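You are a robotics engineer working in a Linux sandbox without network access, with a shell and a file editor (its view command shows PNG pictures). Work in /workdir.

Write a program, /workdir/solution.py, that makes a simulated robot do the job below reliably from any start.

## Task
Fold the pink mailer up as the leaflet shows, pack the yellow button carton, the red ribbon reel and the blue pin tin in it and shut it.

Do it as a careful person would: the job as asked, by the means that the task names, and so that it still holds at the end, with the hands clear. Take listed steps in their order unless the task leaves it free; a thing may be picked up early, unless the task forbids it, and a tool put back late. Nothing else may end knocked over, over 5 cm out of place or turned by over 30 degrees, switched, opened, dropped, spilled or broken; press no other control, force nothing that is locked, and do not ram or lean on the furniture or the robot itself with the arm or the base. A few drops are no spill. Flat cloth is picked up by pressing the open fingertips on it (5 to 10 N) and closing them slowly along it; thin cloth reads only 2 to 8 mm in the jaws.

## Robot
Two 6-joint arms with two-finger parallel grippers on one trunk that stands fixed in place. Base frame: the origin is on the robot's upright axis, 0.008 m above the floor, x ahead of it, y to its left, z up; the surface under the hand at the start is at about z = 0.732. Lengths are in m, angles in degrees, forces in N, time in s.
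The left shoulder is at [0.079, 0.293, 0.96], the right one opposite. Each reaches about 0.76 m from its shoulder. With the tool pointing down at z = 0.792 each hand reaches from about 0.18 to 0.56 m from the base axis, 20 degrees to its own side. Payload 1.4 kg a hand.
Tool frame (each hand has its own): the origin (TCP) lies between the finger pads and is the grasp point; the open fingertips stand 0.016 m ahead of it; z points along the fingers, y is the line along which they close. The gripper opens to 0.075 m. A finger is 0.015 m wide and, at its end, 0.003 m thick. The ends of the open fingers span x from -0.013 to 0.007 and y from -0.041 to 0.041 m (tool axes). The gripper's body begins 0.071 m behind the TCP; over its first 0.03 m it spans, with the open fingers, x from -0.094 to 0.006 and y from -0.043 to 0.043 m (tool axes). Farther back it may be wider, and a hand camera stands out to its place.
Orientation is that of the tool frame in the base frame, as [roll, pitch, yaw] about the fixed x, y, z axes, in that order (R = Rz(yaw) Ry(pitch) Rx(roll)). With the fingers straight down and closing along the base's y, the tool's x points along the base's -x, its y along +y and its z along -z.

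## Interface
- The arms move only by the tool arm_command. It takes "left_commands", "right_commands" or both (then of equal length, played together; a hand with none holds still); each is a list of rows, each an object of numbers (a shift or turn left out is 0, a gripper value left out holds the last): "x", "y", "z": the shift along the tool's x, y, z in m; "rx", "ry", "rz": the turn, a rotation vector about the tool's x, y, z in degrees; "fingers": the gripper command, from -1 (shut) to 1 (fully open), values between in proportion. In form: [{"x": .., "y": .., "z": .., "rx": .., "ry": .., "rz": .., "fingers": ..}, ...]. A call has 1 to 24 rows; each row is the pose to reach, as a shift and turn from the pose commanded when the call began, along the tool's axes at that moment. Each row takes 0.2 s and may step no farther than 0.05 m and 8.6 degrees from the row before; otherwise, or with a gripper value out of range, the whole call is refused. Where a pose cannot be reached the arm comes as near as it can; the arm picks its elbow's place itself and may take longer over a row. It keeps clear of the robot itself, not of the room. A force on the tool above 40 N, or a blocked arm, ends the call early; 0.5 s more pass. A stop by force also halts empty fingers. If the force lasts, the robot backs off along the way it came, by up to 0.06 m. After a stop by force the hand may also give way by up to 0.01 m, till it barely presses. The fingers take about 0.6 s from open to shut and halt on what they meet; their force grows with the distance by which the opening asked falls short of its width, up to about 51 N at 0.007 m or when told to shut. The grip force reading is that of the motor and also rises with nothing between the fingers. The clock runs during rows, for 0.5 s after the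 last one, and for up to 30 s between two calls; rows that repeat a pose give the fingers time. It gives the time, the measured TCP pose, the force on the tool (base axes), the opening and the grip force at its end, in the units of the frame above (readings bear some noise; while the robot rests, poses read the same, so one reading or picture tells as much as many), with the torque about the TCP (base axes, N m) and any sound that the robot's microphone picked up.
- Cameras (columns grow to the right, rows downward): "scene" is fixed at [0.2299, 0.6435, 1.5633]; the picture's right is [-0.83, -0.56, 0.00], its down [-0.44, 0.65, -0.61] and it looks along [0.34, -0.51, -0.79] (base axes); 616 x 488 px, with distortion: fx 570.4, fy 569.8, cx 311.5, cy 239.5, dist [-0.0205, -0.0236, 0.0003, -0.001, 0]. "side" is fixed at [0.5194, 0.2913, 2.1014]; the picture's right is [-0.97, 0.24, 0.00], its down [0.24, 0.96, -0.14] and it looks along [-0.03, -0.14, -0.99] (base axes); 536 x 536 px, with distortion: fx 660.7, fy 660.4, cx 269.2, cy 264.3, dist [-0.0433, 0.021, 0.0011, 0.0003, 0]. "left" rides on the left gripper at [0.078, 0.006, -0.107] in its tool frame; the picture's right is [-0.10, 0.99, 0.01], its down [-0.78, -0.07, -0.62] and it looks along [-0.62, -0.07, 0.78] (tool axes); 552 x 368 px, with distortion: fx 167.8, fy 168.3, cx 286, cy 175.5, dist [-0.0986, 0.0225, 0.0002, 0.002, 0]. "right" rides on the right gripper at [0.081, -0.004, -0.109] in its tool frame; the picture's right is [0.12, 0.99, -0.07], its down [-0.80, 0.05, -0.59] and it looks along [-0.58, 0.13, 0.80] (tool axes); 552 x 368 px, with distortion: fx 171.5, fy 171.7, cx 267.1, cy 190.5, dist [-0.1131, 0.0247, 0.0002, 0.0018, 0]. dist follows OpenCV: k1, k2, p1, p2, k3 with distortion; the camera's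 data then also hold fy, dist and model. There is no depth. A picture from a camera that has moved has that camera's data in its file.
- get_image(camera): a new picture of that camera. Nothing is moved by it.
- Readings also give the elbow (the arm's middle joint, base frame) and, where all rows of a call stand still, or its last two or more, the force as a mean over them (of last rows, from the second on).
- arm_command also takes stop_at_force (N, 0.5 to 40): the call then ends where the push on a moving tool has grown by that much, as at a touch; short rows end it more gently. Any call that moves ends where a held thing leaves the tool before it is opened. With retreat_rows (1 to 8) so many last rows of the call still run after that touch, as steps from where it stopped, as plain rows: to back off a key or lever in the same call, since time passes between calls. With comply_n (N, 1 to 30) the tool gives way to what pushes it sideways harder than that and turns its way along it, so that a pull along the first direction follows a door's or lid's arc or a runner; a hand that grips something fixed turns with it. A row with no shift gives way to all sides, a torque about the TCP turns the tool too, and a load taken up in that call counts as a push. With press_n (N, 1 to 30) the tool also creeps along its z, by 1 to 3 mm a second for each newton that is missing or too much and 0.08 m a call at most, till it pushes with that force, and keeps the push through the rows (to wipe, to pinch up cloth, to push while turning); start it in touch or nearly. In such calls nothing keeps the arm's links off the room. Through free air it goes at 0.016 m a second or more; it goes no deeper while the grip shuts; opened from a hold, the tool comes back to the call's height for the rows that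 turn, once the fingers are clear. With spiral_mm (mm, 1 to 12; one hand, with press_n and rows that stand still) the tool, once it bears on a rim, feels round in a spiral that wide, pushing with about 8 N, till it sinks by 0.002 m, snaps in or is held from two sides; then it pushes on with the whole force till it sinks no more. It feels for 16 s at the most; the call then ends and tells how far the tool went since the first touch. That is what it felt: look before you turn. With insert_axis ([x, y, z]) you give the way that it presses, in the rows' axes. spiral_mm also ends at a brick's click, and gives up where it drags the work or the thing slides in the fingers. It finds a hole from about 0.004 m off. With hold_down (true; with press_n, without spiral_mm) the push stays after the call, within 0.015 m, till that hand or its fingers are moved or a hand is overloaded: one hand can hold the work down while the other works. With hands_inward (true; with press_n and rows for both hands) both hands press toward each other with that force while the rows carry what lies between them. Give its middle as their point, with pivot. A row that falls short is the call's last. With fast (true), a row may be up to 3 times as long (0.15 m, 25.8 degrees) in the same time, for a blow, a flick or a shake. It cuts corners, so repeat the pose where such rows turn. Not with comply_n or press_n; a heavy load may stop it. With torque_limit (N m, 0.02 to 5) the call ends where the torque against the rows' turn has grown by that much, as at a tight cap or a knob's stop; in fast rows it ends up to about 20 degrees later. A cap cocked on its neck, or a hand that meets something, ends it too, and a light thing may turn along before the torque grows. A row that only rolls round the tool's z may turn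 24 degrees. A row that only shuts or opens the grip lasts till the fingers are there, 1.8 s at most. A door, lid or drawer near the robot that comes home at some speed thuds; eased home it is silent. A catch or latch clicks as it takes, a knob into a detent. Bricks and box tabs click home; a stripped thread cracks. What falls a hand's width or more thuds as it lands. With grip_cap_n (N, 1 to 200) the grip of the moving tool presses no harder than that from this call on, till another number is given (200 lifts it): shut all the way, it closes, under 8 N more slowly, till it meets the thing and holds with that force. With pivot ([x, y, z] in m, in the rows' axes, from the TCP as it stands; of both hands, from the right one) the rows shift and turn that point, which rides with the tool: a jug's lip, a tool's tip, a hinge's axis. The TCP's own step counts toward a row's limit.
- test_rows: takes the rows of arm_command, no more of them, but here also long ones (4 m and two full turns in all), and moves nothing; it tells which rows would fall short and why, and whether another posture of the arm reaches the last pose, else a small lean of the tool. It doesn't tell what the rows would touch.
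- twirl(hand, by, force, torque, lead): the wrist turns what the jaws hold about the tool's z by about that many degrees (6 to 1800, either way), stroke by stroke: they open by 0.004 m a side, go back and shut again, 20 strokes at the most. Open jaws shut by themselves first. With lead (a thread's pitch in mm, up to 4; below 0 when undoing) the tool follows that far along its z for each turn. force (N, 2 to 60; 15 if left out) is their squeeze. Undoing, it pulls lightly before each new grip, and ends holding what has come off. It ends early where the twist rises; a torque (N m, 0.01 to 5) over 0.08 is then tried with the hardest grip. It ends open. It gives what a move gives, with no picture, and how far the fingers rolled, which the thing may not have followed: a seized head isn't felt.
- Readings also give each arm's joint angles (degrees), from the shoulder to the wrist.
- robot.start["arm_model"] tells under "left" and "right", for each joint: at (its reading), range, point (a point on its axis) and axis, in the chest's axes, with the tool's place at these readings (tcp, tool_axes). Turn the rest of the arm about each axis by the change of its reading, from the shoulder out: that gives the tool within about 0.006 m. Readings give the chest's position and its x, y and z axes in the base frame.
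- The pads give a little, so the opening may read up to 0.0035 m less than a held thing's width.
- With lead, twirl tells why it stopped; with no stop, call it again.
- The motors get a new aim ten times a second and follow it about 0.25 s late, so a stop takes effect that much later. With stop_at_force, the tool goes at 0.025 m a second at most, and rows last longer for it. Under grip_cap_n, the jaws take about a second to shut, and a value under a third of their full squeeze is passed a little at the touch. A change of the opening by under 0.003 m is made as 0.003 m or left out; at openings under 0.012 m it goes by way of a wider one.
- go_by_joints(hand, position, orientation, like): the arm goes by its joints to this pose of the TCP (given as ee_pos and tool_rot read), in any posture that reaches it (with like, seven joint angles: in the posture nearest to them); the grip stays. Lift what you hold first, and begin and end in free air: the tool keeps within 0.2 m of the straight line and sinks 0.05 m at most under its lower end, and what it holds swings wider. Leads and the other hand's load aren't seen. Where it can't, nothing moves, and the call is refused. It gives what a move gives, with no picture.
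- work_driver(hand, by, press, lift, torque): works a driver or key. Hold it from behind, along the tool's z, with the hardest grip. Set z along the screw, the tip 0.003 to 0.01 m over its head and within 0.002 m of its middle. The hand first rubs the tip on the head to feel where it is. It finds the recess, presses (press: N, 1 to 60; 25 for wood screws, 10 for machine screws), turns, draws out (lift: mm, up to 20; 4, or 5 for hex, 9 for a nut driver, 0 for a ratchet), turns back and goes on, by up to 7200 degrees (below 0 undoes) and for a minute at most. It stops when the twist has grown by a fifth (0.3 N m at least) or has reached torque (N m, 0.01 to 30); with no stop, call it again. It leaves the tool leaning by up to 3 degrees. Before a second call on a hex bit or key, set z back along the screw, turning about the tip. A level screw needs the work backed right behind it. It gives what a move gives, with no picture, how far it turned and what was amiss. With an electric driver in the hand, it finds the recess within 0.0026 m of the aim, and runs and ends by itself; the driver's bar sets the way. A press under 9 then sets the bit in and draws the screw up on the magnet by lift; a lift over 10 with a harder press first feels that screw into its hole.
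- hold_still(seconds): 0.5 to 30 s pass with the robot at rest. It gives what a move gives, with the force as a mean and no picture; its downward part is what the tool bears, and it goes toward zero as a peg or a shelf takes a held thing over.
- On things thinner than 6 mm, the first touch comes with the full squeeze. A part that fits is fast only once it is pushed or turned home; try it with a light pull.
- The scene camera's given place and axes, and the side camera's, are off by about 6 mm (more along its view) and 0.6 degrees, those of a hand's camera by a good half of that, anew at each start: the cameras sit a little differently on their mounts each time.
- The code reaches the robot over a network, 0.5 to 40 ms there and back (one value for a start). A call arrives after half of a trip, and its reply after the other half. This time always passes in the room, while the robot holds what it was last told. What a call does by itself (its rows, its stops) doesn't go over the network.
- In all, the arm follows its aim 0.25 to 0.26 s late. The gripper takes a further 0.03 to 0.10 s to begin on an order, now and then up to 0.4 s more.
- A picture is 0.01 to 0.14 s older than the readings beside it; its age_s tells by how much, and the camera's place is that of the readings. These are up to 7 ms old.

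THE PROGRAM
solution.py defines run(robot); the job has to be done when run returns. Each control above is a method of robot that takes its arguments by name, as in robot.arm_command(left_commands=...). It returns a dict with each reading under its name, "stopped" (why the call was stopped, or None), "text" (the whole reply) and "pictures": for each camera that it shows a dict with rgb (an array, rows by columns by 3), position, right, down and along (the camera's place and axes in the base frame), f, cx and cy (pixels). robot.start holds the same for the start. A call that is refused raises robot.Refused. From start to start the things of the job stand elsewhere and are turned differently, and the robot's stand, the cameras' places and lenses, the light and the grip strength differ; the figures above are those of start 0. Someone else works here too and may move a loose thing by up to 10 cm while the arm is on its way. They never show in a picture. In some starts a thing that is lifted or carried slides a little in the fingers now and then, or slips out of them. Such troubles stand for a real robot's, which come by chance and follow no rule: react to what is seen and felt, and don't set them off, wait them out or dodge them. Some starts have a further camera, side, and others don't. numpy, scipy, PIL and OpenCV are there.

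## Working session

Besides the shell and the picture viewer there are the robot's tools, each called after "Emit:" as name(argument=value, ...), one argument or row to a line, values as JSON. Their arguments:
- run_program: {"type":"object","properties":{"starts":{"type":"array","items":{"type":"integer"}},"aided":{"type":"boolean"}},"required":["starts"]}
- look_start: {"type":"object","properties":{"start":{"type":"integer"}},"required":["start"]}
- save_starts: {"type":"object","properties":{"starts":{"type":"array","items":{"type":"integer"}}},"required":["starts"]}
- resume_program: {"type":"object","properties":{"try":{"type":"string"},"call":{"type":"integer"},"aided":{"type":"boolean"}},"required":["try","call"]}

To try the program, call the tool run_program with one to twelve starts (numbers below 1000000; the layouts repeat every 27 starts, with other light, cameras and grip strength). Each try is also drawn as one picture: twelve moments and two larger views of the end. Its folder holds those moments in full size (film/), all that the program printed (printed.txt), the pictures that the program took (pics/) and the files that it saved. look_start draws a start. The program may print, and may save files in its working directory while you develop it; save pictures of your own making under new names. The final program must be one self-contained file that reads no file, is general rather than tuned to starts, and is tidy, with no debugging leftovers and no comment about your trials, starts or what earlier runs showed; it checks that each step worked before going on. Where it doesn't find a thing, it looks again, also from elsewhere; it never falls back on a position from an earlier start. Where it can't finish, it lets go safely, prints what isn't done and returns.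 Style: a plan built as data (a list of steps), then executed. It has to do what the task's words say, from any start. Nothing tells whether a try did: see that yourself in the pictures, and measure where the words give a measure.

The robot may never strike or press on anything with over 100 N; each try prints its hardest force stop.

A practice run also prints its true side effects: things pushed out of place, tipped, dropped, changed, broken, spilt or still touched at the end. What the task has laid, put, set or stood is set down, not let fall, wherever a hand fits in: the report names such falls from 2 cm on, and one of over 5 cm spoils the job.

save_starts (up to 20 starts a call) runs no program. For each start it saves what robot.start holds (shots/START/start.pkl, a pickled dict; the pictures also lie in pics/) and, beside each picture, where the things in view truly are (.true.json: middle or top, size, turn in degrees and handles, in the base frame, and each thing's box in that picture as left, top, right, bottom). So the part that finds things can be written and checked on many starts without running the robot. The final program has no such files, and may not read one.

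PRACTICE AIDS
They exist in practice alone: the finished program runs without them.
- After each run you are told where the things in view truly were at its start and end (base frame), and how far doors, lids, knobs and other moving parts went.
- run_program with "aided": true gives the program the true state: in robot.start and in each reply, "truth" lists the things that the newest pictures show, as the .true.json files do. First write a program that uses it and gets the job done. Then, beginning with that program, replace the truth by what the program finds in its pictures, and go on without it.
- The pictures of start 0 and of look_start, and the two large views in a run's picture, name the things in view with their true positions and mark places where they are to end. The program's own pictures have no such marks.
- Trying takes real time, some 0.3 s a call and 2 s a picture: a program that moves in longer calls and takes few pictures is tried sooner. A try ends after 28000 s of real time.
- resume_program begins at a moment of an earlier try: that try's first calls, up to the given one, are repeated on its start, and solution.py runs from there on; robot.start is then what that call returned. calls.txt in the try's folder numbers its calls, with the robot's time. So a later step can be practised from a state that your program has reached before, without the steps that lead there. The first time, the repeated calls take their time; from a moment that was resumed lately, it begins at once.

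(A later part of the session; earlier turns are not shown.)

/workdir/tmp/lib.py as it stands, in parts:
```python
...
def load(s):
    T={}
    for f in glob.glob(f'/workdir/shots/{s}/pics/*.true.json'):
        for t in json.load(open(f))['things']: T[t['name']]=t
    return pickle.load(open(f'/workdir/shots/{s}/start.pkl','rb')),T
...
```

```bash
cd /workdir && cat dev/ops.py dev/ex.py dev/geo.py solution.py
```

```text
from ex import *
I=np.interp
OTHER={'left':'right','right':'left'}
def side(h): return (lambda w:w) if h=='left' else mir
def sc(d): return np.sin(np.radians(d)),np.cos(np.radians(d))
def hand(yaw,pitch,lean): return rot(Y,-pitch)@ori(yaw,0,-lean)
def go(g,h,ways,speed=50,spin=35,**k): return g.move(speed,spin,**k,**{h:side(h)(ways)})
def back_off(w,d): return w.but(-d*w.R[:,2],force=(0,0,0),torque=(0,0,0))
PARK=Way((0,190,130),hand(0,20,20))
def hold(g,h,w):
    g.fix(); M=side(h); g.swing(**{h:M(back_off(w,100))}); go(g,h,back_off(w,15),120); g.press(h,M(w),20); g.fix()
def leave(g,h):
    w=g.arm[h].way; g.move(120,**{h:[back_off(w,0),back_off(w,100)]}); park(g,h)
def park(g,h): g.swing(**{h:side(h)(PARK)})
def drag(g,x,y,yaw=0):
    def D(w,f=0): L=Way((0,125,w),hand(0,10,15),0,(0,0,-f)); return dict(left=L,right=mir(L))
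    g.fix(); g.swing(**D(30)); g.move(**D(0)); g.move(**D(0,3)); g.origin[:2]=x,y; g.axes=rot(Z,yaw)
    for k in range(3):
        g.move(30,10,**D(0,3)); g.truth('drag'); l,r=(g.arm[h].tip()[0] for h in g.arm)
        g.origin[:2]+=[x,y]-(l+r)[:2]/2; g.axes=rot(Z,yaw-np.degrees(np.arctan2((r-l)[0],(l-r)[1])))@g.axes
    g.fix(); g.move(**D(0,3)); g.move(**D(0)); g.move(**D(40)); g.truth('up'); g.fix()
def prise(g,h,hinge,out,R0,width,top=42,wide=75,inset=6,force=24,grip=16):
    """pivot finger inside the hinge, the other outside the free edge"""
    ax=np.cross(out,Z); hinge=np.array(hinge,float); a=g.arm[h]; g.fix()
    P=lambda w,t,gap=wide,f=0,m=0:rear(hinge-inset*out+w*Z,rot(ax,t)@R0,gap,out,-f*Z,m*ax)
    g.swing(**{h:P(45,-2)}); g.move(**{h:P(20,-2)}); g.creep(h,P(0,-2)); a.push*=0
    g.move(keep=True,**{h:[P(0,-2,wide,force*k,-.3*k) for k in(.2,.55,1)]})
    g.move(keep=True,grip=grip,**{h:P(0,-2,width+4,force,-.3).but(gap=width-8)})
    g.move(200,50,keep=True,**{h:[P(1+t/25,t,width+4-t/15,force-t/8,.3).but(gap=width-8) for t in np.arange(9.5,top,9.5)]}); g.truth('prise')
    if a.width>width-6: g.wait(2)
    g.move(60,35,**{h:[P(2,top*.55,width,force*.4).but(gap=width-8),P(2,top*.55,wide,3),P(25,top*.55),P(50,0)]}); g.truth('rel')
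def sweep(g,h,ways,tag='',**k):
    ok=g.follow(h,side(h)(ways),**k); g.truth(f'{tag} {"" if ok else "JAM"}{g.arm[h].effort.round()}'); return ok
def front_wall(g):
    P=lambda u,w,gap=50,f=(0,0,0):rear((u,25,w),hand(-90,20,30),gap,X,f)
    def A(r,th,fr=0,fn=0,deep=0):
        N=rot(Y,th); p=-59*X+N@(-r,0,-1)+deep*np.array([.34,0,-.94]); return P(p[0],p[2],40,N@(fr,0,fn))
    hold(g,'left',Way((30,15,1),hand(0,0,35))); g.swing(right=mir(P(-130,50))); go(g,'right',[P(-130,20),P(-128,4)])
    sweep(g,'right',[A(62,t,2,2.5,13) for t in(22,34,46,58,70)],70) and sweep(g,'right',[A(48,t,0,4) for t in(85,100,115,130)],130) and sweep(g,'right',[A(48,142,0,5)],142,tol=2.5)
    g.wait(5); go(g,'right',[A(48,t) for t in(130,110,90)]+[P(-75,46),P(-80,90)],70); g.truth('rel'); park(g,'right'); leave(g,'left')
SIDE_HOLD=Way((0,128,1),hand(0,10,38))
def back_wall(g):
    W=lambda th,r,v=58,f=0,n=0:Way(on('back',dict(back=th),(59+r,v,n+I(th,(20,90),(-25,-3)))),hand(0,I(th,(20,100),(25,0)),42),0,f*rot(Y,-th)@Z)
    hold(g,'right',SIDE_HOLD); g.swing(left=W(20,196,110,0,70))
    go(g,'left',[W(20,196,100,0,15),W(20,196,85),W(20,196)]+[W(t,206-t/3,58,1.2) for t in range(30,91,10)],80)
    go(g,'left',[W(102,165,58,1.5),W(115,120,58,2),W(122,80,50,3)],60)
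    sweep(g,'left',[W(128,52,30,4),W(141,50,30,5)],141,tol=2.5); g.wait(5)
    go(g,'left',[W(128,55,30),W(118,90,50),W(108,150),W(95,175),W(76,175),W(70,190,190)],80); g.look('rel'); park(g,'left')
def ear_way(s,e,f=0):
    """left ear of the front (s=-1) or back (s=1) wall"""
    sn,cs=sc(e); d=np.array([-s*sn,cs,0]); n=np.array([-s*cs,-sn,0])
    pitch=I(e,(0,70,150),(-8,4,22) if s>0 else (12,4,-6))
    return Way(np.array([61*s,90,I(e,(0,90),(14,18))])+42*d-3.5*n,hand(I(e,(0,120),(55,70)),pitch,30),0,f*n)
def ear(g,h,s,top=150):
    g.fix(); w=ear_way(s,0).but((s*20,0,0)); g.swing(**{h:side(h)(Way((0,175,60),hand(55,10,30)))})
    go(g,h,[w.but((-s*30,36,25)),w.but((0,30,5)),w],90)
    sweep(g,h,[ear_way(s,e,1.2) for e in(0,20,40)],'ear40',limit=8) and sweep(g,h,[ear_way(s,e,1) for e in(60,80,100)],100,limit=8) and sweep(g,h,[ear_way(s,e,1) for e in(120,138,top)],top,limit=8,tol=3)
    g.wait(5)
    go(g,h,[ear_way(s,e) for e in(135,115,95,80)]+[ear_way(s,80).but((-5,60,40))],70); g.look('rel')
def flap_way(alpha,bend,f=0):
    D=lambda a:np.array([0,*sc(a)[::-1]]); phi=alpha+bend
    C=np.array([-12,93.3,0])+63.1*D(alpha)+6.6*D(alpha+bend/2); R=hand(0,24,I(phi,(60,130,200,250),(40,25,15,0)))
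    edge=C+60*D(phi)+22*R[:,2]*(0,1,1)-9*D(180-40); face=C+40*D(phi)-I(phi,(150,220),(4.5,1.5))*D(phi+90); k=I(phi,(50,80),(0,1)); p=edge+k*(face-edge); p[2]=max(p[2],3)
    return rear(p,R,I(phi,(110,170),(0,72)) if phi<190 else 95-p[1]+I(phi,(190,230),(14,0)),Y,f*D(phi+90))
CLAMP=Way((-59,40,6),hand(-90,0,28))
def clamp(g,h,CLAMP=CLAMP):
    g.C=CLAMP; g.fix(); w=CLAMP.but((-6,0,0),gap=50); g.swing(**{h:side(h)(back_off(w,95))}); go(g,h,w,80); go(g,h,[CLAMP.but(gap=12),CLAMP],grip=25); g.truth('clamp')
def tilt(g,h,deg,about=100):
    T=rot(X,-deg); go(g,h,Way(about*Y+T@(CLAMP.p-about*Y),T@CLAMP.R),30,10); g.truth('tilt')
def seat(g,h): go(g,h,g.C,30,10); g.press(h,side(h)(g.C),12); g.truth('seat'); g.fix()
def lid_way(th,r,v=58,f=0,n=0): return Way(on('back',dict(back=th),(59+r,v,n+I(th,(20,90),(-25,-3)))),hand(0,I(th,(20,100),(25,0)),42),0,f*rot(Y,-th)@Z)
def nudge(g,h):
    g.swing(**{h:side(h)(lid_way(66,195,170))}); go(g,h,[lid_way(66,195),lid_way(80,195,f=.5),lid_way(98,195,f=.5)],90); g.truth('nudge')
    go(g,h,[lid_way(74,195),lid_way(74,195,170)],90); g.look('rel'); park(g,h)
def flap(g,h):
    o=OTHER[h]; tilt(g,o,8); w=flap_way(10,8); g.swing(**{h:side(h)(w.but((0,30,50)))})
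    go(g,h,[w.but((0,28,8)),w]); g.truth('under'); seat(g,o)
    for ab in(((16,16),(24,24),(35,30),(50,34),(65,36),(80,40),(90,48)),((90,65),(90,80),(90,95),(90,110),(90,125),(90,140),(90,152))):
        if not sweep(g,h,[flap_way(*x,1.5) for x in ab],ab[-1],grip=45): return False
    W=lambda lean=0,m=0,f=0,gap=0:Way((-9,89.4-lean*.27,32),hand(0,24,lean),gap,(0,0,-f),m*X)
    T=lambda t:g.truth(f'{t} {g.last[h+"_gripper_force"]} {g.arm[h].width:.1f} {turn(g.axes.T@g.arm[h].tip()[1]@hand(0,20,0).T).round(1)}')
    go(g,h,[W()]*3,grip=35); T('pinch')
    for l,m in((0,.6),(-2,1),(-4,1.2),(-7,1.4),(-10,1.5)): go(g,h,W(l,m,12)); T('roll')
    go(g,h,[W(-5,.7,8),W(0,0,4),W()]); T('back'); go(g,h,[W(gap=30),W(gap=30).but(60*Z)],80); g.truth('rel')
    if g.ang['outer'+h[0].upper()]<80 and 'truth' in g.robot.start: return False
    t=side(h)(Way((-12,87,67),hand(0,22,0),3)); g.move(**{h:t.but(18*Z)}); g.creep(h,t); g.truth('top')
    for f in(10,16,22): g.move(keep=True,**{h:t.but(-2*Z,force=-f*Z)}); g.truth(f)
    g.move(**{h:[t.but(force=-15*Z),t,t.but(40*Z)]}); g.look('rel'); park(g,h); return True
def unclamp(g,h): w=g.C.but((-4,0,0),gap=40); go(g,h,[g.C,w,back_off(w,95)],80); park(g,h)
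def tuck_way(l,t,gap=0,out=0,m=0,n=0):
    return back_off(Way(on('tuck',dict(back=89,lid=l,tuck=t),(260,56,-n)),hand(-90,l+t,56),gap,torque=-m*Y),out)
def tuck(g,h,top=106,back=-26):
    l0=g.ang['lid']; g.fix(); g.swing(**{h:side(h)(tuck_way(l0,0,40,75))}); go(g,h,tuck_way(l0,0,40),80); go(g,h,[tuck_way(l0,0,12),tuck_way(l0,0)],grip=35); g.truth('tuck')
    for ks in((.2,.4,.6),(.8,1)): go(g,h,[tuck_way(back*k,top*k,m=.2) for k in ks],spin=45); g.truth('rolled')
    g.wait(12)
    go(g,h,[tuck_way(*k) for k in((-14,86),(-3,68))]+[tuck_way(-3,68,24),tuck_way(-3,68,24,75)],80,50); g.look('rel')
def wing_way(e,f=0):
    sn,cs=sc(e); d=np.array([-sn,cs,0]); n=np.array([-cs,-sn,0])
    return Way(np.array([I(e,(0,12,40,90,150),(61,51,51,60,67)),82,112])+36*d-3.5*n,hand(I(e,(0,120),(55,70)),I(e,(0,70,150),(-15,10,35)),52),0,f*n)
def wing(g,h,top=154):
    w=wing_way(0).but((20,0,0)); g.swing(**{h:side(h)(w.but((0,45,20)))}); go(g,h,w,90)
    sweep(g,h,[wing_way(0)]+[wing_way(e,3) for e in(12,26,40)],'wing40') and sweep(g,h,[wing_way(e,2.5) for e in(55,70,85,100)],100) and sweep(g,h,[wing_way(e,2.5) for e in(115,130,142,top)],top,tol=4)
    g.wait(5)
    go(g,h,[wing_way(e) for e in(135,115,95,80)]+[wing_way(80).but((0,60,10))],70); g.look('rel'); park(g,h)
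def along(a): return np.array([-sc(a)[0],0,sc(a)[1]])
HINGE=np.array([59,5,63.2])
def straddle(l,t,n1=0,n2=0,gap=None,r=40):
    pitch=max(-8,l-32); p=HINGE+114.6*along(l)+r*along(l+t)-1.5*along(l+t+90); n=along(l+90)
    return rear(p,hand(-90,pitch,45),gap or ((p-HINGE)@n+1.5)/(along(pitch+90)@n),X,n1*along(l+t+90)+n2*n)
def lid_press(l,pitch,gap,f,s=84): return rear(HINGE+s*along(l)-1.5*along(l+90),hand(-90,pitch,45),gap,-X,f*along(l+90))
STOP=Way((64,8,35),rot(Z,-12)@hand(0,-3,58))
POST=Way((-14,30,150),hand(-90,15,34))
def close(g,h):
    A,B=straddle,lid_press; o=OTHER[h]; l0,t0=g.ang['lid'],g.ang['tuck']; g.fix(); t=118
    g.swing(**{o:side(o)(POST.but((-40,90,20)))}); go(g,o,[POST.but((-30,0,0)),POST],90); g.truth('post')
    g.swing(**{h:side(h)(A(l0,t0,gap=65).but((0,90,35)))}); go(g,h,[A(l0,t0,gap=65).but(30*Z),A(l0,t0,gap=65).but(8*Z)],80)
    for l,k,f in((4,t0+4,1),(7,75,2.5),(6,86,3.5),(6,96,4)): sweep(g,h,[A(l,k,f,gap=65)],(l,k),grip=25)
    if g.ang['tuck']<85 and 'truth' in g.robot.start: return
    go(g,o,[POST.but((-30,0,0)),POST.but((-30,130,0))],120); g.truth('free')
    g.swing(**{o:side(o)(STOP.but((25,150,60)))}); go(g,o,[STOP.but((25,60,10)),STOP.but((14,0,0)),STOP.but((5,0,0))],90); g.truth('stop')
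    for l,k,f in((8,104,0),(14,112,2),(24,t,3),(34,t,3),(44,t,3),(54,t,3),(62,t-2,3),(69,t-4,3)): sweep(g,h,[A(l,k,4.5,f)],(l,k))
    g.snap('in',('scene',o))
    go(g,h,[B(72,35,56,3),B(77,20,72,3)]); g.truth('open'); go(g,h,[B(84,15,72,4),B(91,15,72,8)]); g.truth('down'); g.wait(4)
    go(g,h,[B(90,15,72,0),B(90,15,72,0).but(60*Z)]); g.truth('rel'); park(g,h); g.look('end'); g.snap('end',('scene',h))
def shift(g,h,x,y,yaw):
    g.origin[:2]=x,y; g.axes=rot(Z,yaw); go(g,h,g.C.but(Z),40,15); g.truth('shift')
HIGH=Way((-59,35,24),hand(-90,0,44))
import pickle, glob, os
from arm import *
import geo
from geo import on, flat_hand, ori
np.set_printoptions(precision=1,suppress=True,linewidth=220)
SHORT={'front wall':'front','back wall':'back','lid':'lid','tuck flap':'tuck'}
for w,c in(('left','L'),('right','R')):
    SHORT.update({f'{w} front ear':'fear'+c,f'{w} back ear':'bear'+c,f'{w} outer wall':'outer'+c,f'{w} wall top':'top'+c,f'{w} inner wall':'inner'+c,f'{w} lid wing':'wing'+c})
class Ex(Rig):
    def setup(s,cal):
        for h,c in pickle.load(open(cal,'rb')).items(): s.arm[h].cal=c
        s.ang={}; s.told={}; s.moved=[]; s.truth(); s.fix()
    def fix(s): s.truth(None); s.origin=s.c.copy(); s.axes=s.M.copy()
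    def truth(s,tag='',o=None):
        o=o or s.last
        for t in o.get('truth',[]):
            n=t['name'].replace('pink mailer ','')
            if n=='pink mailer': s.c=np.array(t['centre']); s.yaw=t['yaw']+90; s.tilt=t['tilt']; s.M=rot(Z,s.yaw)
            elif 'now' in t: s.ang[SHORT.get(n,n)]=t['now']
        if tag is None: return
        f=lambda v:','.join(f'{x:.0f}' for x in v); new={k:v for k,v in s.ang.items() if abs(v-s.told.get(k,0))>1.5}; s.told.update(new)
        s.log(tag,f"@{s.last['clock']:.1f} c",f((s.c-s.origin)@s.axes*1000),f([s.yaw,s.tilt]),' '.join(f'{k}={v:.0f}' for k,v in sorted(new.items())),'|',*[f"{h[0]} {f(s.tip(h))} e{f((a.tip()[0]-a.aim()[0])@s.axes*1000)} F{f(a.force@s.M)} g{a.width:.0f}" for h,a in s.arm.items() if h in s.moved])
    def play(s,tracks,**kw):
        s.moved=list(tracks); r=Rig.play(s,tracks,**kw); s.save()
        if (not r and 'stop_at_force' not in kw) or any('out of reach' in k for k in s.last): s.truth('ABORT'); raise RuntimeError('abort')
        return r
    def save(s): pickle.dump({k:v for k,v in s.__dict__.items() if k!='robot'},open('states.pkl','ab'))
    def look(s,tag=''):
        for c in('scene','side','left','right'): s.truth(tag if c=='right' else None,s.robot.get_image(camera=c))
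    def snap(s,tag='',cams=('scene',)):
        for c in cams: o=s.robot.get_image(camera=c); s.truth(tag if c==cams[-1] else None,o); s.n=getattr(s,'n',0)+1; cv2.imwrite(f's{s.n:03d}_{tag}_{c}.png',o['pictures'][c]['rgb'][...,::-1])
def resume(robot,run):
    f=open(glob.glob(f'/workdir/runs/{run}*/states.pkl')[0],'rb'); S=[]
    while True:
        try: S.append(pickle.load(f))
        except EOFError: break
    g=Ex.__new__(Ex); g.__dict__=[d for d in S if d['last']['clock']<=robot.start['clock']+.3][-1]; g.robot=robot
    g.log('resumed',g.last['clock'],robot.start['clock']); g.take(robot.start); g.truth(); return g
def rear(p,R,gap,push,force=(0,0,0),torque=0):
    """pose whose rear finger (seen along push) has its tip at p"""
    d=np.sign(R[:,1]@push)*R[:,1]*gap/2; return Way(np.array(p,float)+d,R,gap,force,np.cross(force,d)/1000+torque)
def unit(v): v=np.array(v,float); return v/np.linalg.norm(v)
def fork(d,y):
    """hand whose wrist lies along d from the tip and whose +y is nearest to y"""
    z=-unit(d); y=unit(y-(y@z)*z); return np.stack([np.cross(y,z),y,z],1)
FLIP=np.diag([1.,-1,1])
def mir(w): return [mir(x) for x in w] if isinstance(w,list) else Way(FLIP@w.p,FLIP@w.R@FLIP,w.gap,FLIP@w.force,-FLIP@w.torque)
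import sys,pickle; sys.path[:0]=['/workdir/dev','/workdir/tmp']
from arm import *
DOWN=Rm([180,0,180])
def ori(yaw=0,pu=0,pv=0): return rot(X,pv)@rot(Y,-pu)@rot(Z,yaw)@DOWN
def on(panel,angles,tip,R=None):
    Q,t=panel_frames(angles)[panel]; p=Q@np.array(tip,float)+t*1000
    return p if R is None else (p,Q@R)
def flat_hand(deg,cam=1):
    """hand lying in the sheet, pointing at deg from +u; cam=1: camera to the left of that"""
    d=rot(Z,deg)@X; x=cam*np.cross(Z,d); return np.stack([x,np.cross(d,x),d],1)
def cloud(gap):
    """mm, from the tip, tool axes"""
    P=[];L=[]
    for s in(-1,1):
        for b in np.linspace(0,87,16):
            for t in np.linspace(0,1,5):
                for y in(0,2.5+(min(b,50)*.3)*(1-.7*t)): P.append((3+b*.04-t*(6+b*.7),s*(gap/2+y),-b)); L.append('f+' if s>0 else 'f-')
    for x in np.linspace(-94,6,9):
        for y in np.linspace(-43,43,8):
            for z in(-87,-102,-117): P.append((x,y,z)); L.append('body')
    for z in np.linspace(-117,-215,9):
        for t in np.arange(12)*np.pi/6: P.append((-44+31*np.cos(t),31*np.sin(t),z)); L.append('motor')
    for x in np.linspace(-10,85,10): P.append((x,0,-138)); L.append('stalk')
    for d in np.r_[np.eye(3),-np.eye(3)]*16: P.append(np.array([88,0,-134])+d); L.append('cam')
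    return np.array(P,float),np.array(L)
def clear(p,R,gap,ang,lim=6):
    P,L=cloud(gap); P=P@R.T+p; out={}
    for k,(Q,t) in panel_frames(ang).items():
        q=(P-t*1000)@Q; o=PANELS[k][3][:,:2]*1000; a=o; b=np.roll(o,-1,0)-a
        s=np.clip(((q[:,None,:2]-a)*b).sum(-1)/(b*b).sum(-1),0,1); e=np.linalg.norm(q[:,None,:2]-a-s[...,None]*b,axis=-1).min(1)
        d=np.hypot(np.where(inside(o,q),0,e),q[:,2])-1.5
        for l in set(L[d<lim]): out[f'{l}>{k}']=round(d[L==l].min())
    for l in('body','motor','cam'):
        z=P[L==l,2].min()
        if z<40: out[l+' z']=round(z)
    return out
_L={}
def layouts():
    if not _L:
        from lib import load
        for s in range(27):
            st,T=load(s); m=T['pink mailer']; _L[s]=(np.array(m['centre']),m['yaw']+90)
        _L['arms']={h:Arm(st,h) for h in('left','right')}
    return _L
def ik(h,c,yaw,p,R,q=None):
    a=layouts()['arms'][h]; M=rot(Z,yaw); R=M@R; p=c+M@p/1000
    if q is not None: return a.solve(p-R@TIP,R,q)
    return min((a.solve(p-R@TIP,R,np.r_[a.at[:5],r],n=50) for r in(0,-90,90)),key=lambda r:r[1])
def reach(h,poses,yaws=(0,15),xs=(.32,.36,.40,.44,.47),ys=(.04,.12,.2,.26)):
    for y in ys:
        row=[]
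        for yaw in yaws:
            for x in xs:
                q=None; worst=(0,0,''); low=1
                for i,(p,R) in enumerate(poses):
                    q,e=ik(h,np.array([x,y,.74]),yaw,p,R,q); a=layouts()['arms'][h]
                    lim=''.join(str(j+1) for j in range(6) if min(q[j]-a.rng[j,0],a.rng[j,1]-q[j])<2.1)
                    worst=max(worst,(e,i,lim)); low=min(low,a.chain(q)[2][3:5,0].min())
                row.append('%9s'%(('ok' if low>.18 else 'x%.2f'%low) if worst[0]<.002 else '%d@%d:%s'%(worst[0]*1000,*worst[1:])))
            row.append('|')
        print('y',y,*row)
def balls(a,q,gap):
    """world mm: centres, radii, labels of the whole arm"""
    p,R,pts,axs=a.chain(q); P,L=cloud(gap); P=P@R.T+(p+R@TIP)*1000; pts=pts*1000; r=[0]*len(P); P=list(P); L=list(L)
    for l,A,B,rad in(('j5',pts[4]-40*axs[4],pts[4]+30*axs[4],35),('link',pts[3],pts[4]+20*axs[4],30),('j4',pts[3]-15*axs[3],pts[3]+15*axs[3],35),('fore',pts[2],pts[3],35)):
        for x in np.linspace(A,B,10): P.append(x); L.append(l); r.append(rad)
    return np.array(P),np.array(r),np.array(L)
def arm_clear(h,c,yaw,w,ang,lim=10):
    a=layouts()['arms'][h]; q,e=ik(h,np.array(c),yaw,w.p,w.R); P,r,L=balls(a,q,w.gap); P=(P-np.array(c)*1000)@rot(Z,yaw); out={}
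    for k,(Q,t) in panel_frames(ang).items():
        q=(P-t*1000)@Q; o=PANELS[k][3][:,:2]*1000; a=o; b=np.roll(o,-1,0)-a
        s=np.clip(((q[:,None,:2]-a)*b).sum(-1)/(b*b).sum(-1),0,1); e=np.linalg.norm(q[:,None,:2]-a-s[...,None]*b,axis=-1).min(1)
        d=np.hypot(np.where(inside(o,q),0,e),q[:,2])-1.5-r
        for l in set(L[d<lim]): out[f'{l}>{k}']=round(d[L==l].min())
    return out
def between(c,yaw,wl,wr):
    A=[balls(layouts()['arms'][h],ik(h,np.array(c),yaw,w.p,w.R)[0],w.gap) for h,w in(('left',wl),('right',wr))]
    d=np.linalg.norm(A[0][0][:,None]-A[1][0],axis=-1)-A[0][1][:,None]-A[1][1]; i,j=np.unravel_index(d.argmin(),d.shape); return f'{A[0][2][i]}-{A[1][2][j]} {d.min():.0f}'
BOX=dict(front=90,back=89,**{k+c:90 for k in('outer','top','inner','fear','bear') for c in 'LR'})
import sys; sys.path[:0]=['/workdir/dev']
from ops import *
def run(robot):
    g=resume(robot,'084'); g.look()
    if g.ang['tuck']<50 or g.ang['wingR']<80: return
    h='right'; A,B=straddle,lid_press; o=OTHER[h]; l0,t0=g.ang['lid'],g.ang['tuck']; g.fix(); t=118
    g.swing(**{o:side(o)(POST.but((-40,90,20)))}); go(g,o,[POST.but((-30,0,0)),POST],90); g.truth('post')
    g.swing(**{h:side(h)(A(l0,t0,gap=65).but((0,90,35)))}); go(g,h,[A(l0,t0,gap=65).but(30*Z),A(l0,t0,gap=65).but(8*Z)],80)
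    for l,k,f in((4,t0+4,1),(7,75,2.5),(6,86,3.5),(6,96,4)): sweep(g,h,[A(l,k,f,gap=65)],(l,k),grip=25)
    go(g,o,[POST.but((-30,0,0)),POST.but((-30,130,0))],120); g.truth('free')
    for l,k,f in((6,110,0),(6,125,1),(6,140,2),(6,155,3)): go(g,h,[A(l,k,3,f)]); g.truth(k)
    P=Way(HINGE+75*along(5)+4*along(95),hand(-90,2,45)); go(g,h,[P.but(gap=13),P]); g.truth('flat'); g.wait(5)
    go(g,h,[P.but((-8,0,0),gap=50),P.but((-15,0,20),gap=70),P.but((-15,0,60),gap=70)]); g.look('rel')
    FRONT=Way((-66,8,30),rot(Z,15)@hand(-90,12,58))
    g.swing(**{o:side(o)(FRONT.but((-20,130,70)))}); go(g,o,[FRONT.but((-15,50,10)),FRONT],90); g.truth('stop'); g.origin=g.origin-.006*g.axes[:,0]
    go(g,h,[A(0,90,gap=66).but(30*Z),A(0,98,gap=56)])
    for l,k in((10,104),(20,108),(30,112),(40,114),(50,114),(60,114),(70,112)): sweep(g,h,[A(l,k,1,2.5)],l)
    g.snap('in',('scene',o))
    go(g,h,[B(73,22,50,3),B(75,8,58,3),B(78,5,72,3)],keep=True); g.truth('open'); go(g,h,[B(84,3,72,4,90)]); g.truth(84)
    go(g,h,[B(91,3,72,6,95)]); g.truth('down'); go(g,h,[B(91,3,72,12,95)]); g.truth('down'); g.wait(6)
    go(g,h,[B(90,3,72,0,95),B(80,3,72,0,95)]); g.truth('80'); go(g,h,[B(60,3,72,0,95)]); g.truth('60'); go(g,h,[B(40,3,72,0,95)]); g.truth('40'); g.wait(5); g.look('end')
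```

```bash
cd /workdir && cat tmp/offcal.py tmp/flatfit.py tmp/lib.py tmp/dry.py show.sh tmp/tl.py tmp/wt.py tmp/maps.py; sed -n 1,200p runs/005_start7/solution.py
```

```text
import sys; sys.path[:0]=['/workdir/tmp','/workdir/dev']
import pickle
from arm import *
np.set_printoptions(precision=2,suppress=True,linewidth=200)
data=pickle.load(open('tmp/cal.pkl','rb')); out={}
s,_=pickle.load(open('runs/005_start7/out.pkl','rb'))
for h in('left','right'):
    a=Arm(s,h); obs=[]
    for o,cam,R,p,C,pc,Rc in data[7,h]:
        q=np.array(o[h+'_joint angles'])[JOINTS]; qc,_=a.solve(pc,Rc,q,a.chain); Rt=Rm(o[h+'_tool_rot']); pt=np.array(o[h+'_ee_pos'])
        W=np.linalg.cholesky(np.linalg.inv(C*.3+np.diag([1e-5]*3+[5e-7]*3))).T
        obs.append((q,np.clip(qc-q,-.5,.5)*2,Rt.T@camR(cam),Rt.T@(cam['position']-pt),R,p,W))
    print(calibrate(a,obs),a.cal); out[h]=a.cal
pickle.dump(out,open('tmp/cal7.pkl','wb'))
import sys; sys.path[:0]=['/workdir/tmp','/workdir/dev']
import pickle
from kin import *; from model import *; from mont import mont
NM,SP,SN,FREE,SLIT=edge_samples(0.003)
k=FREE; NM,SP,SN,SLIT=NM[k],SP[k]+[0,0,HALF],SN[k],SLIT[k]
def measure(cam,P,N,rng):
    im=cv2.GaussianBlur(cam['rgb'].astype(np.float32),(0,0),0.6)
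    q=project(cam,P); T=project(cam,P+0.001*np.cross([0,0,1],N))-q; o=project(cam,P+0.001*N)-q
    n=np.c_[T[:,1],-T[:,0]]; n/=np.linalg.norm(n,axis=1)[:,None]+1e-9; sc=(n*o).sum(1); n*=np.sign(sc)[:,None]
    t=np.arange(-rng-3,rng+3.01,0.5); pr=sample(im,q[:,None]+t[None,:,None]*n[:,None])
    ins=pr[:,:-12]; outs=pr[:,12:]; g=pr[:,5:-7,0]-pr[:,7:-5,0]; t=t[6:-6]
    ok=(ins[...,0]>1.08*ins[...,1])&(ins[...,2]>0.93*ins[...,1])&(outs[...,1]>1.08*outs[...,0])&(outs[...,1]>45)
    s=g*ok; i=np.clip(s.argmax(1),1,len(t)-2); r=np.arange(len(q))
    a,b,c=g[r,i-1],g[r,i],g[r,i+1]; d=t[i]+0.5*np.clip(0.5*(a-c)/(a-2*b+c-1e-6),-1,1)
    H,W=im.shape[:2]; good=(s[r,i]>8)&(q[:,0]>3)&(q[:,0]<W-4)&(q[:,1]>3)&(q[:,1]<H-4)
    return q+d[:,None]*n,n,good,np.abs(sc)
def fit(cam,P,N):
    R,p=camR(cam),np.array(cam['position'])
    for rng in (30,24,16,12,8,5,3,3,2):
        m,n,good,sc=measure(moved(cam,R,p),P,N,rng)
        for it in range(3):
            f=lambda x:((project(moved(cam,Rot.from_rotvec(x[:3]).as_matrix()@R,p+x[3:]),P[good])-m[good])*n[good]).sum(1)
            r=f(np.zeros(6)); J=np.stack([(f(e*1e-5)-r)/1e-5 for e in np.eye(6)],1); w=1/(1+(r/(rng/5))**2)
            x=-np.linalg.solve(J.T@(J*w[:,None])+np.diag([1e3]*3+[1e4]*3)*rng,J.T@(w*r)); R=Rot.from_rotvec(x[:3]).as_matrix()@R; p=p+x[3:]
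    res=np.full(len(P),np.nan); res[good]=-r/sc[good]
    return R,p,good.sum(),np.median(np.abs(r)),np.where(sc>0.7,res,np.nan),np.linalg.inv(J.T@(J*w[:,None])+np.eye(6))
def mailer_truth(tr):
    T={t['name']:t for t in tr}; c=np.array(T['pink mailer']['centre']); a=T['pink mailer']['yaw']+90
    return rot([0,0,1],a),c
if __name__=='__main__':
  np.set_printoptions(precision=1,suppress=True,linewidth=200); allres=[];data={};ims=[]
  for st in (7,11):
    s,out=pickle.load(open(f'runs/005_start{st}/out.pkl','rb')); RM,c=mailer_truth(s['truth']); P=SP@RM.T+c; N=SN@RM.T
    for i,r in enumerate(out):
        if 'pic' not in r or (st==11 and i>168): continue
        cam=r['pic']; R,p,n,med,res,C=fit(cam,P,N); h=r['h']; R0=camR(cam)
        dR=R@R0.T; tcp=np.array(r['o'][h+'_ee_pos']); tt=p+dR@(tcp-cam['position'])
        if i%4==0: print(st,h,n,round(med,2),Rot.from_matrix(dR).as_rotvec(degrees=True),1000*(tt-tcp))
        if n>100 and med<0.6: allres.append(res); data.setdefault((st,h),[]).append((r['o'],cam,R,p,C,r['p'],r['R']))
        im=cam['rgb'][...,::-1].copy()
        for q in project(moved(cam,R,p),P): cv2.circle(im,(int(q[0]+.5),int(q[1]+.5)),0,(255,0,0),-1)
        ims.append(im)
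  pickle.dump(data,open('tmp/cal.pkl','wb')); print({k:len(v) for k,v in data.items()})
  import warnings; warnings.simplefilter('ignore')
  m=np.nanmedian(allres,0); 
  im=np.full((1300,1450,3),255,np.uint8); f=lambda p:(int(725-p[1]*3000),int(910-p[0]*3000))
  for k,v in PANELS.items(): cv2.polylines(im,[np.array([f(p) for p in v[3]])],True,(150,150,150))
  for p,n,d in zip(SP,SN,m):
      if np.isfinite(d): cv2.line(im,f(p),f(p+n*d*0.01),(0,0,255))
  cv2.imwrite('tmp/a.png',im)
import json,glob,pickle,numpy as np,cv2
def load(s):
    T={}
    for f in glob.glob(f'/workdir/shots/{s}/pics/*.true.json'):
        for t in json.load(open(f))['things']: T[t['name']]=t
    return pickle.load(open(f'/workdir/shots/{s}/start.pkl','rb')),T
def project(cam,P):
    d=np.asarray(P,float)-np.asarray(cam['position'])
    z=d@np.asarray(cam['along']); x=d@np.asarray(cam['right'])/z; y=d@np.asarray(cam['down'])/z
    k1,k2,p1,p2,k3=cam.get('dist',[0]*5)
    r=x*x+y*y; g=1+k1*r+k2*r*r+k3*r**3
    xd=x*g+2*p1*x*y+p2*(r+2*x*x); yd=y*g+p1*(r+2*y*y)+2*p2*x*y
    return np.stack([cam['f']*xd+cam['cx'],cam.get('fy',cam['f'])*yd+cam['cy']],-1)
import sys,os,pickle,runpy; sys.path[:0]=['/workdir/dev','/workdir/tmp']
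import ex,arm,numpy as np
from lib import load
os.chdir('/tmp')
class Rb:
    start=pickle.load(open('/workdir/runs/005_start7/out.pkl','rb'))[0]
if len(sys.argv)>1: Rb.start['clock']=float(open(f'/workdir/runs/{sys.argv[1]}_start7/calls.txt').read().split('\n')[int(sys.argv[2])-1].split()[1])
def play(s,tracks,**kw):
    for h,tr in tracks.items():
        a=s.arm[h]
        for q,_,l in tr:
            m=np.minimum(q+l-a.rng[:,0],a.rng[:,1]-q-l); x=a.chain(q)[2][3:5]
            if m.min()<2.5 or (x[:,0]<.19).any(): print('near limit',h,q.round(),x[:,0].round(2),a.way.p.round()); break
        a.goal,a.gap,a.load=tr[-1]; a.q=a.goal.copy(); a.width=max(a.gap,2.4)
    return True
ex.Ex.play=play; ex.Ex.look=ex.Ex.snap=ex.Ex.wait=ex.Ex.log=ex.Ex.settle=lambda *a,**k:None
class D(dict):
    def get(s,k,d=None): return d
ex.Ex.ang=property(lambda s:D(s.__dict__.get("ang",{})),lambda s,v:None)
if len(sys.argv)>1: ex.Ex.truth=ex.Ex.take=lambda *a,**k:None
try: runpy.run_path('/workdir/solution.py')['run'](Rb()); print('dry ok')
except RuntimeError as e:
    import traceback; print(e,[f.lineno for f in traceback.extract_tb(e.__traceback__) if 'solution' in f.filename])
#!/bin/bash
cd /workdir; d=${3:-$(./last.sh)}; echo $d; python3 - $d <<'P' | cut -c1-${2:-190} | uniq | tail -${1:-40}
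import sys,re
C=[(float(l.split()[1]),l.split()[0]) for l in open(sys.argv[1]+'/calls.txt') if l[0].isdigit()]
for l in open(sys.argv[1]+'/log.txt'): print(re.sub(r'@([\d.]+)',lambda m:'#'+min(C,key=lambda c:abs(c[0]-float(m[1])))[1],l.rstrip()))
P
ls $d/s0*.png >/dev/null 2>&1 && python3 tmp/mont.py tmp/a.png 2 520 $d/s0*.png; date +%H:%M
import sys; sys.path[:0]=['/workdir/dev','/workdir/tmp']
from st import *
S=states(sys.argv[1]); t0=float(sys.argv[2]); K=sys.argv[3:]
out=[];last=None
for d in S:
    T={SHORT.get(t['name'].replace('pink mailer ','')):t for t in d['last'].get('truth',[])}
    r=tuple(round(T[k]['now'],1) if k in T else None for k in K)
    if r!=last and d['last']['clock']>=t0: out.append(f"{d['last']['clock']:.0f}:"+','.join('-' if x is None else str(x) for x in r)); last=r
print(' '.join(out))
import sys; sys.path[:0]=['/workdir/dev','/workdir/tmp']
from st import *
from ops import *
S=states(sys.argv[1]); h=sys.argv[2]; t0,t1=map(float,sys.argv[3:5]); K=sys.argv[5:]
for d in S:
    if not t0<=d['last']['clock']<=t1 or h not in d['moved']: continue
    a=d['arm'][h]; T={SHORT.get(t['name'].replace('pink mailer ','')):t for t in d['last'].get('truth',[])}
    lag=a.goal-a.q-a.cal[6:12]*a.push; p=a.tip()[0]; pts,axs=a.chain(a.q)[2:]
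    J=np.c_[np.cross(axs,p-pts),.05*axs]; eff=np.linalg.lstsq(J/STIFFNESS[:,None],a.load+lag,rcond=.02)[0][:3]@d['axes']
    f=lambda v,n=0:','.join(f'{x:.{n}f}' for x in v)
    print(f"{d['last']['clock']:.0f}",f((p-d['origin'])@d['axes']*1000),'e',f((p-a.aim()[0])@d['axes']*1000),'eff',f(eff,1),*[round(T[k]['now']) if k in T else '-' for k in K])
import sys; sys.path[:0]=['/workdir/tmp','/workdir/dev']
from lib import load
from model import *
from kin import rot
cx,cy,yaw=map(float,sys.argv[1:4])
S=4.0 # mm/px
xs=np.arange(0.95,0.05,-S/1000); ys=np.arange(0.7,-0.4,-S/1000)
tiles=[]
for s in range(27):
    st,T=load(s); z=T['pink mailer']['centre'][2]
    G=np.stack([*np.meshgrid(xs,ys,indexing='ij'),np.full((len(xs),len(ys)),z)],-1)
    cam=st['pictures'].get('side',st['pictures']['scene'])
    if abs(cam['along'][2])<abs(st['pictures']['scene']['along'][2]): cam=st['pictures']['scene']
    q=project({k:(np.array(v) if isinstance(v,list) else v) for k,v in cam.items()},G).astype(np.float32)
    im=cv2.remap(cam['rgb'],q[...,0],q[...,1],cv2.INTER_LINEAR)[...,::-1].copy()
    f=lambda p:np.c_[(0.7-p[:,1])*1000/S,(0.95-p[:,0])*1000/S].astype(np.int32)
    for k,v in PANELS.items(): cv2.polylines(im,[f(v[3]@rot([0,0,1],yaw).T+[cx,cy,0])],True,(255,0,0))
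    cv2.putText(im,str(s),(3,15),0,.5,(0,255,255),2); tiles.append(im)
tiles+=[tiles[0]*0]*(30-len(tiles))
cv2.imwrite('tmp/a.png',np.vstack([np.hstack(tiles[i:i+6]) for i in range(0,30,6)]))
import sys; sys.path[:0]=['/workdir/dev']
import os, time, numpy as np, cv2, pickle
from kin import *
def run(robot):
    s=robot.start; rng=np.random.default_rng(1)
    T={t['name']:t for t in s['truth']}; c=np.array(T['pink mailer']['centre'])
    cmd={h:(np.array(s[h+'_ee_pos']),Rm(s[h+'_tool_rot'])) for h in('left','right')}
    out=[]
    def go(h,p,R,step=0.03,wait=0):
        p0,R0=cmd[h]; d=R0.T@(p-p0); w=Rot.from_matrix(R0.T@R).as_rotvec(degrees=True)
        n=int(max(np.linalg.norm(d)/step,np.linalg.norm(w)/7))+1
        rows=[dict(zip(['x','y','z','rx','ry','rz'],(np.r_[d,w]*min(1,(i+1)/n)).tolist()),fingers=-1) for i in range(n+wait)]
        o=robot.arm_command(**{h+'_commands':rows}); cmd[h]=(p,R)
        out.append(dict(h=h,p=p,R=R,o=o)); return o
    D=Rm([180,0,180])
    park={'left':(np.array([0.25,0.5,1.0]),D),'right':(np.array([0.25,-0.4,1.0]),D)}
    for h in park: go(h,*park[h])
    out[-1]['fixed']={k:robot.get_image(camera=k)['pictures'][k] for k in('scene','side')}
    for h in('left','right'):
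        K=Kin(s,h); n=0
        while n<24:
            p=c+[rng.uniform(-.1,.1),rng.uniform(-.15,.15),rng.uniform(0.04,0.16)]
            az=np.degrees(np.arctan2(*(p-K.pt[0])[1::-1]))
            R=rot([0,0,1],az)@rot([0,1,0],-rng.uniform(-10,35))@rot([1,0,0],rng.uniform(-25,25))@rot([0,0,1],rng.uniform(-90,90))@D
            q,e=K.ik(p,R)
            if e>1e-3 or (np.minimum(q-K.rng[:,0],K.rng[:,1]-q)<6).any(): continue
            n+=1
            go(h,p,R); go(h,p,R); go(h,p,R,wait=3)
            out[-1]['pic']=robot.get_image(camera=h)['pictures'][h]
        for j in range(6):
            for dq in (1,1,1,-.5,-.5,-.5,-.5,-.5,-.5):
                q[j]+=dq; go(h,*K.fk(q),wait=2)
        go(h,p+[0,0,0.1],R); go(h,*park[h])
    pickle.dump((s,out),open('out.pkl','wb'))
```

```bash
cd /workdir && python3 tmp/mont.py tmp/a.png 2 560 shots/7/pics/000_scene.png shots/7/pics/000_side.png shots/7/pics/000_left.png shots/7/pics/000_right.png; cat tmp/mont.py; python3 - <<'E'
import sys; sys.path[:0]=['tmp']
from lib import load
import numpy as np
np.set_printoptions(precision=0,suppress=True,linewidth=220)
st,T=load(7); print([k for k in st]); print([k for k in st['pictures']['left']]); print(list(T))
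for s in range(27):
    st,T=load(s); m=T['pink mailer']
    f=lambda n:(np.array(T[n].get('centre',T[n].get('top')))[:2]*1000) if n in T else None
    print(s,np.array(m['centre'])*1000,round(m['yaw']+90),'L',np.array(st['left_ee_pos'])*1000,'R',np.array(st['right_ee_pos'])*1000,[ (n[:3],f(n)) for n in T if any(k in n for k in('carton','reel','tin'))], 'side' in st['pictures'])
E
```

```text
import sys,cv2,numpy as np
def mont(files,cols,w,out,labels=None):
    ims=[]
    for i,f in enumerate(files):
        im=cv2.imread(f) if isinstance(f,str) else f
        if im is None: im=np.zeros((10,10,3),np.uint8)
        s=w/im.shape[1]; im=cv2.resize(im,None,fx=s,fy=s,interpolation=cv2.INTER_AREA if s<1 else cv2.INTER_CUBIC)
        lab=labels[i] if labels else (f[-28:] if isinstance(f,str) else str(i))
        cv2.putText(im,lab,(3,14),0,0.45,(0,255,255),1)
        ims.append(im)
    h=max(i.shape[0] for i in ims)
    rows=(len(ims)+cols-1)//cols
    M=np.zeros((rows*h,cols*w,3),np.uint8)
    for i,im in enumerate(ims):
        M[(i//cols)*h:(i//cols)*h+im.shape[0],(i%cols)*w:(i%cols)*w+min(w,im.shape[1])]=im[:,:w]
    cv2.imwrite(out,M)
if __name__=='__main__':
    mont(sys.argv[4:],int(sys.argv[2]),int(sys.argv[3]),sys.argv[1])
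['stopped', 'text', 'clock', 'left_ee_pos', 'left_tool_rot', 'left_wrist_force', 'left_torque', 'left_grip_width', 'left_gripper_force', 'left_joint angles', 'left_elbow', 'right_ee_pos', 'right_tool_rot', 'right_wrist_force', 'right_torque', 'right_grip_width', 'right_gripper_force', 'right_joint angles', 'right_elbow', 'chest position', 'chest axes', 'pictures', 'arm_model']
['position', 'right', 'down', 'along', 'f', 'cx', 'cy', 'fy', 'dist', 'model', 'age_s', 'rgb']
['pink mailer', 'yellow button carton', 'pink mailer inside', 'red ribbon reel', 'blue pin tin', 'pink mailer front wall', 'pink mailer right front ear', 'notions board', 'pink mailer right outer wall', 'pink mailer right wall top', 'pink mailer right inner wall', 'pink mailer left front ear', 'pink mailer back wall', 'pink mailer left outer wall', 'pink mailer right back ear', 'pink mailer left wall top']
0 [378. 192. 734.] -12 L [355. 172. 944.] R [ 315. -108.  972.] [('yel', array([ 511., -102.])), ('red', array([ 351., -118.])), ('blu', array([ 424., -130.]))] True
1 [348. 169. 737.] 24 L [353. 179. 946.] R [ 313. -109.  947.] [('yel', array([ 399., -129.])), ('red', array([ 487., -105.])), ('blu', array([ 550., -132.]))] True
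2 [405. 257. 737.] 31 L [305. 256. 945.] R [ 292. -417.  989.] [('yel', array([556., -42.])), ('red', array([ 399., -123.])), ('blu', array([475., -63.]))] True
3 [313. 127. 736.] 23 L [ 303.  149. 1005.] R [ 300. -146. 1016.] [('yel', array([ 428., -195.])), ('red', array([ 293., -126.])), ('blu', array([ 347., -159.]))] True
4 [410. 110. 742.] -6 L [324.  75. 952.] R [ 363. -249.  951.] [('yel', array([ 528., -243.])), ('red', array([ 454., -218.])), ('blu', array([ 363., -253.]))] True
5 [387. 133. 736.] -10 L [311. 119. 977.] R [ 299. -150. 1017.] [('yel', array([ 310., -183.])), ('red', array([ 465., -143.])), ('blu', array([ 367., -157.]))] True
6 [451. 136. 732.] 17 L [320.  93. 943.] R [ 321. -539.  945.] [('yel', array([ 698., -179.])), ('red', array([ 535., -164.])), ('blu', array([ 607., -198.]))] True
7 [348.  94. 741.] 11 L [273.  42. 952.] R [ 337. -204.  972.] [('yel', array([ 457., -227.])), ('red', array([ 307., -225.])), ('blu', array([ 376., -238.]))] True
8 [358. 214. 735.] -21 L [ 282.  177. 1008.] R [317. -98. 969.] [('yel', array([476., -58.])), ('red', array([314., -66.])), ('blu', array([384., -85.]))] True
9 [430. 134. 738.] 3 L [315. 102. 950.] R [ 261. -466.  991.] [('yel', array([ 417., -137.])), ('red', array([ 561., -151.])), ('blu', array([ 483., -173.]))] True
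10 [402. 138. 749.] -14 L [311. 120. 957.] R [ 352. -179.  958.] [('yel', array([510., -96.])), ('red', array([ 338., -173.])), ('blu', array([ 409., -143.]))] True
11 [331. 151. 733.] -1 L [364. 160. 943.] R [ 298. -147. 1008.] [('yel', array([ 486., -178.])), ('red', array([ 299., -206.])), ('blu', array([ 389., -201.]))] True
12 [373.  41. 742.] 16 L [272.  36. 953.] R [ 310. -242. 1012.] [('yel', array([ 544., -279.])), ('red', array([ 389., -329.])), ('blu', array([ 469., -297.]))] True
13 [364. 246. 732.] -3 L [332. 221. 996.] R [ 316. -102.  942.] [('yel', array([498., -85.])), ('red', array([ 328., -121.])), ('blu', array([ 395., -131.]))] True
14 [328. 175. 739.] 11 L [347. 186. 948.] R [319. -84. 949.] [('yel', array([ 494., -106.])), ('red', array([ 328., -105.])), ('blu', array([426., -86.]))] True
15 [366. 208. 732.] 11 L [293. 160. 996.] R [ 369. -142.  941.] [('yel', array([ 532., -127.])), ('red', array([347., -77.])), ('blu', array([ 413., -114.]))] True
16 [389. 140. 748.] 6 L [316. 100. 986.] R [ 308. -124.  957.] [('yel', array([ 512., -166.])), ('red', array([ 335., -176.])), ('blu', array([ 405., -172.]))] True
17 [374.  52. 751.] 25 L [319.  92. 961.] R [ 293. -161. 1013.] [('yel', array([ 405., -229.])), ('red', array([ 560., -220.])), ('blu', array([ 469., -194.]))] True
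18 [429. 195. 737.] -11 L [351. 185. 948.] R [ 282. -436.  987.] [('yel', array([521., -60.])), ('red', array([687., -58.])), ('blu', array([616., -74.]))] True
19 [379. 203. 746.] -12 L [ 293.  166. 1007.] R [326. -81. 954.] [('yel', array([596., -30.])), ('red', array([409., -75.])), ('blu', array([482., -56.]))] True
20 [413. 133. 744.] -41 L [312. 115. 954.] R [ 356. -167.  954.] [('yel', array([ 419., -159.])), ('red', array([ 278., -122.])), ('blu', array([ 351., -122.]))] True
21 [468.  69. 740.] 10 L [315. 102. 951.] R [ 356. -264.  982.] [('yel', array([ 567., -220.])), ('red', array([ 472., -220.])), ('blu', array([ 418., -189.]))] True
22 [341.  90. 732.] -21 L [268.  35. 944.] R [ 310. -244. 1023.] [('yel', array([ 490., -220.])), ('red', array([ 336., -217.])), ('blu', array([ 406., -246.]))] True
23 [468. 202. 746.] 30 L [373. 254. 955.] R [ 280. -440.  953.] [('yel', array([589., -66.])), ('red', array([ 389., -115.])), ('blu', array([ 493., -114.]))] True
24 [472. 167. 739.] -1 L [351. 179. 948.] R [ 262. -456.  968.] [('yel', array([ 399., -132.])), ('red', array([ 473., -148.])), ('blu', array([ 557., -185.]))] True
25 [401. 124. 748.] -4 L [316. 103. 958.] R [ 334. -213.  956.] [('yel', array([ 638., -203.])), ('red', array([ 468., -184.])), ('blu', array([ 563., -222.]))] True
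26 [465.  47. 743.] -13 L [272.  40. 954.] R [ 230. -498. 1007.] [('yel', array([ 434., -251.])), ('red', array([ 598., -246.])), ('blu', array([ 517., -233.]))] True
```

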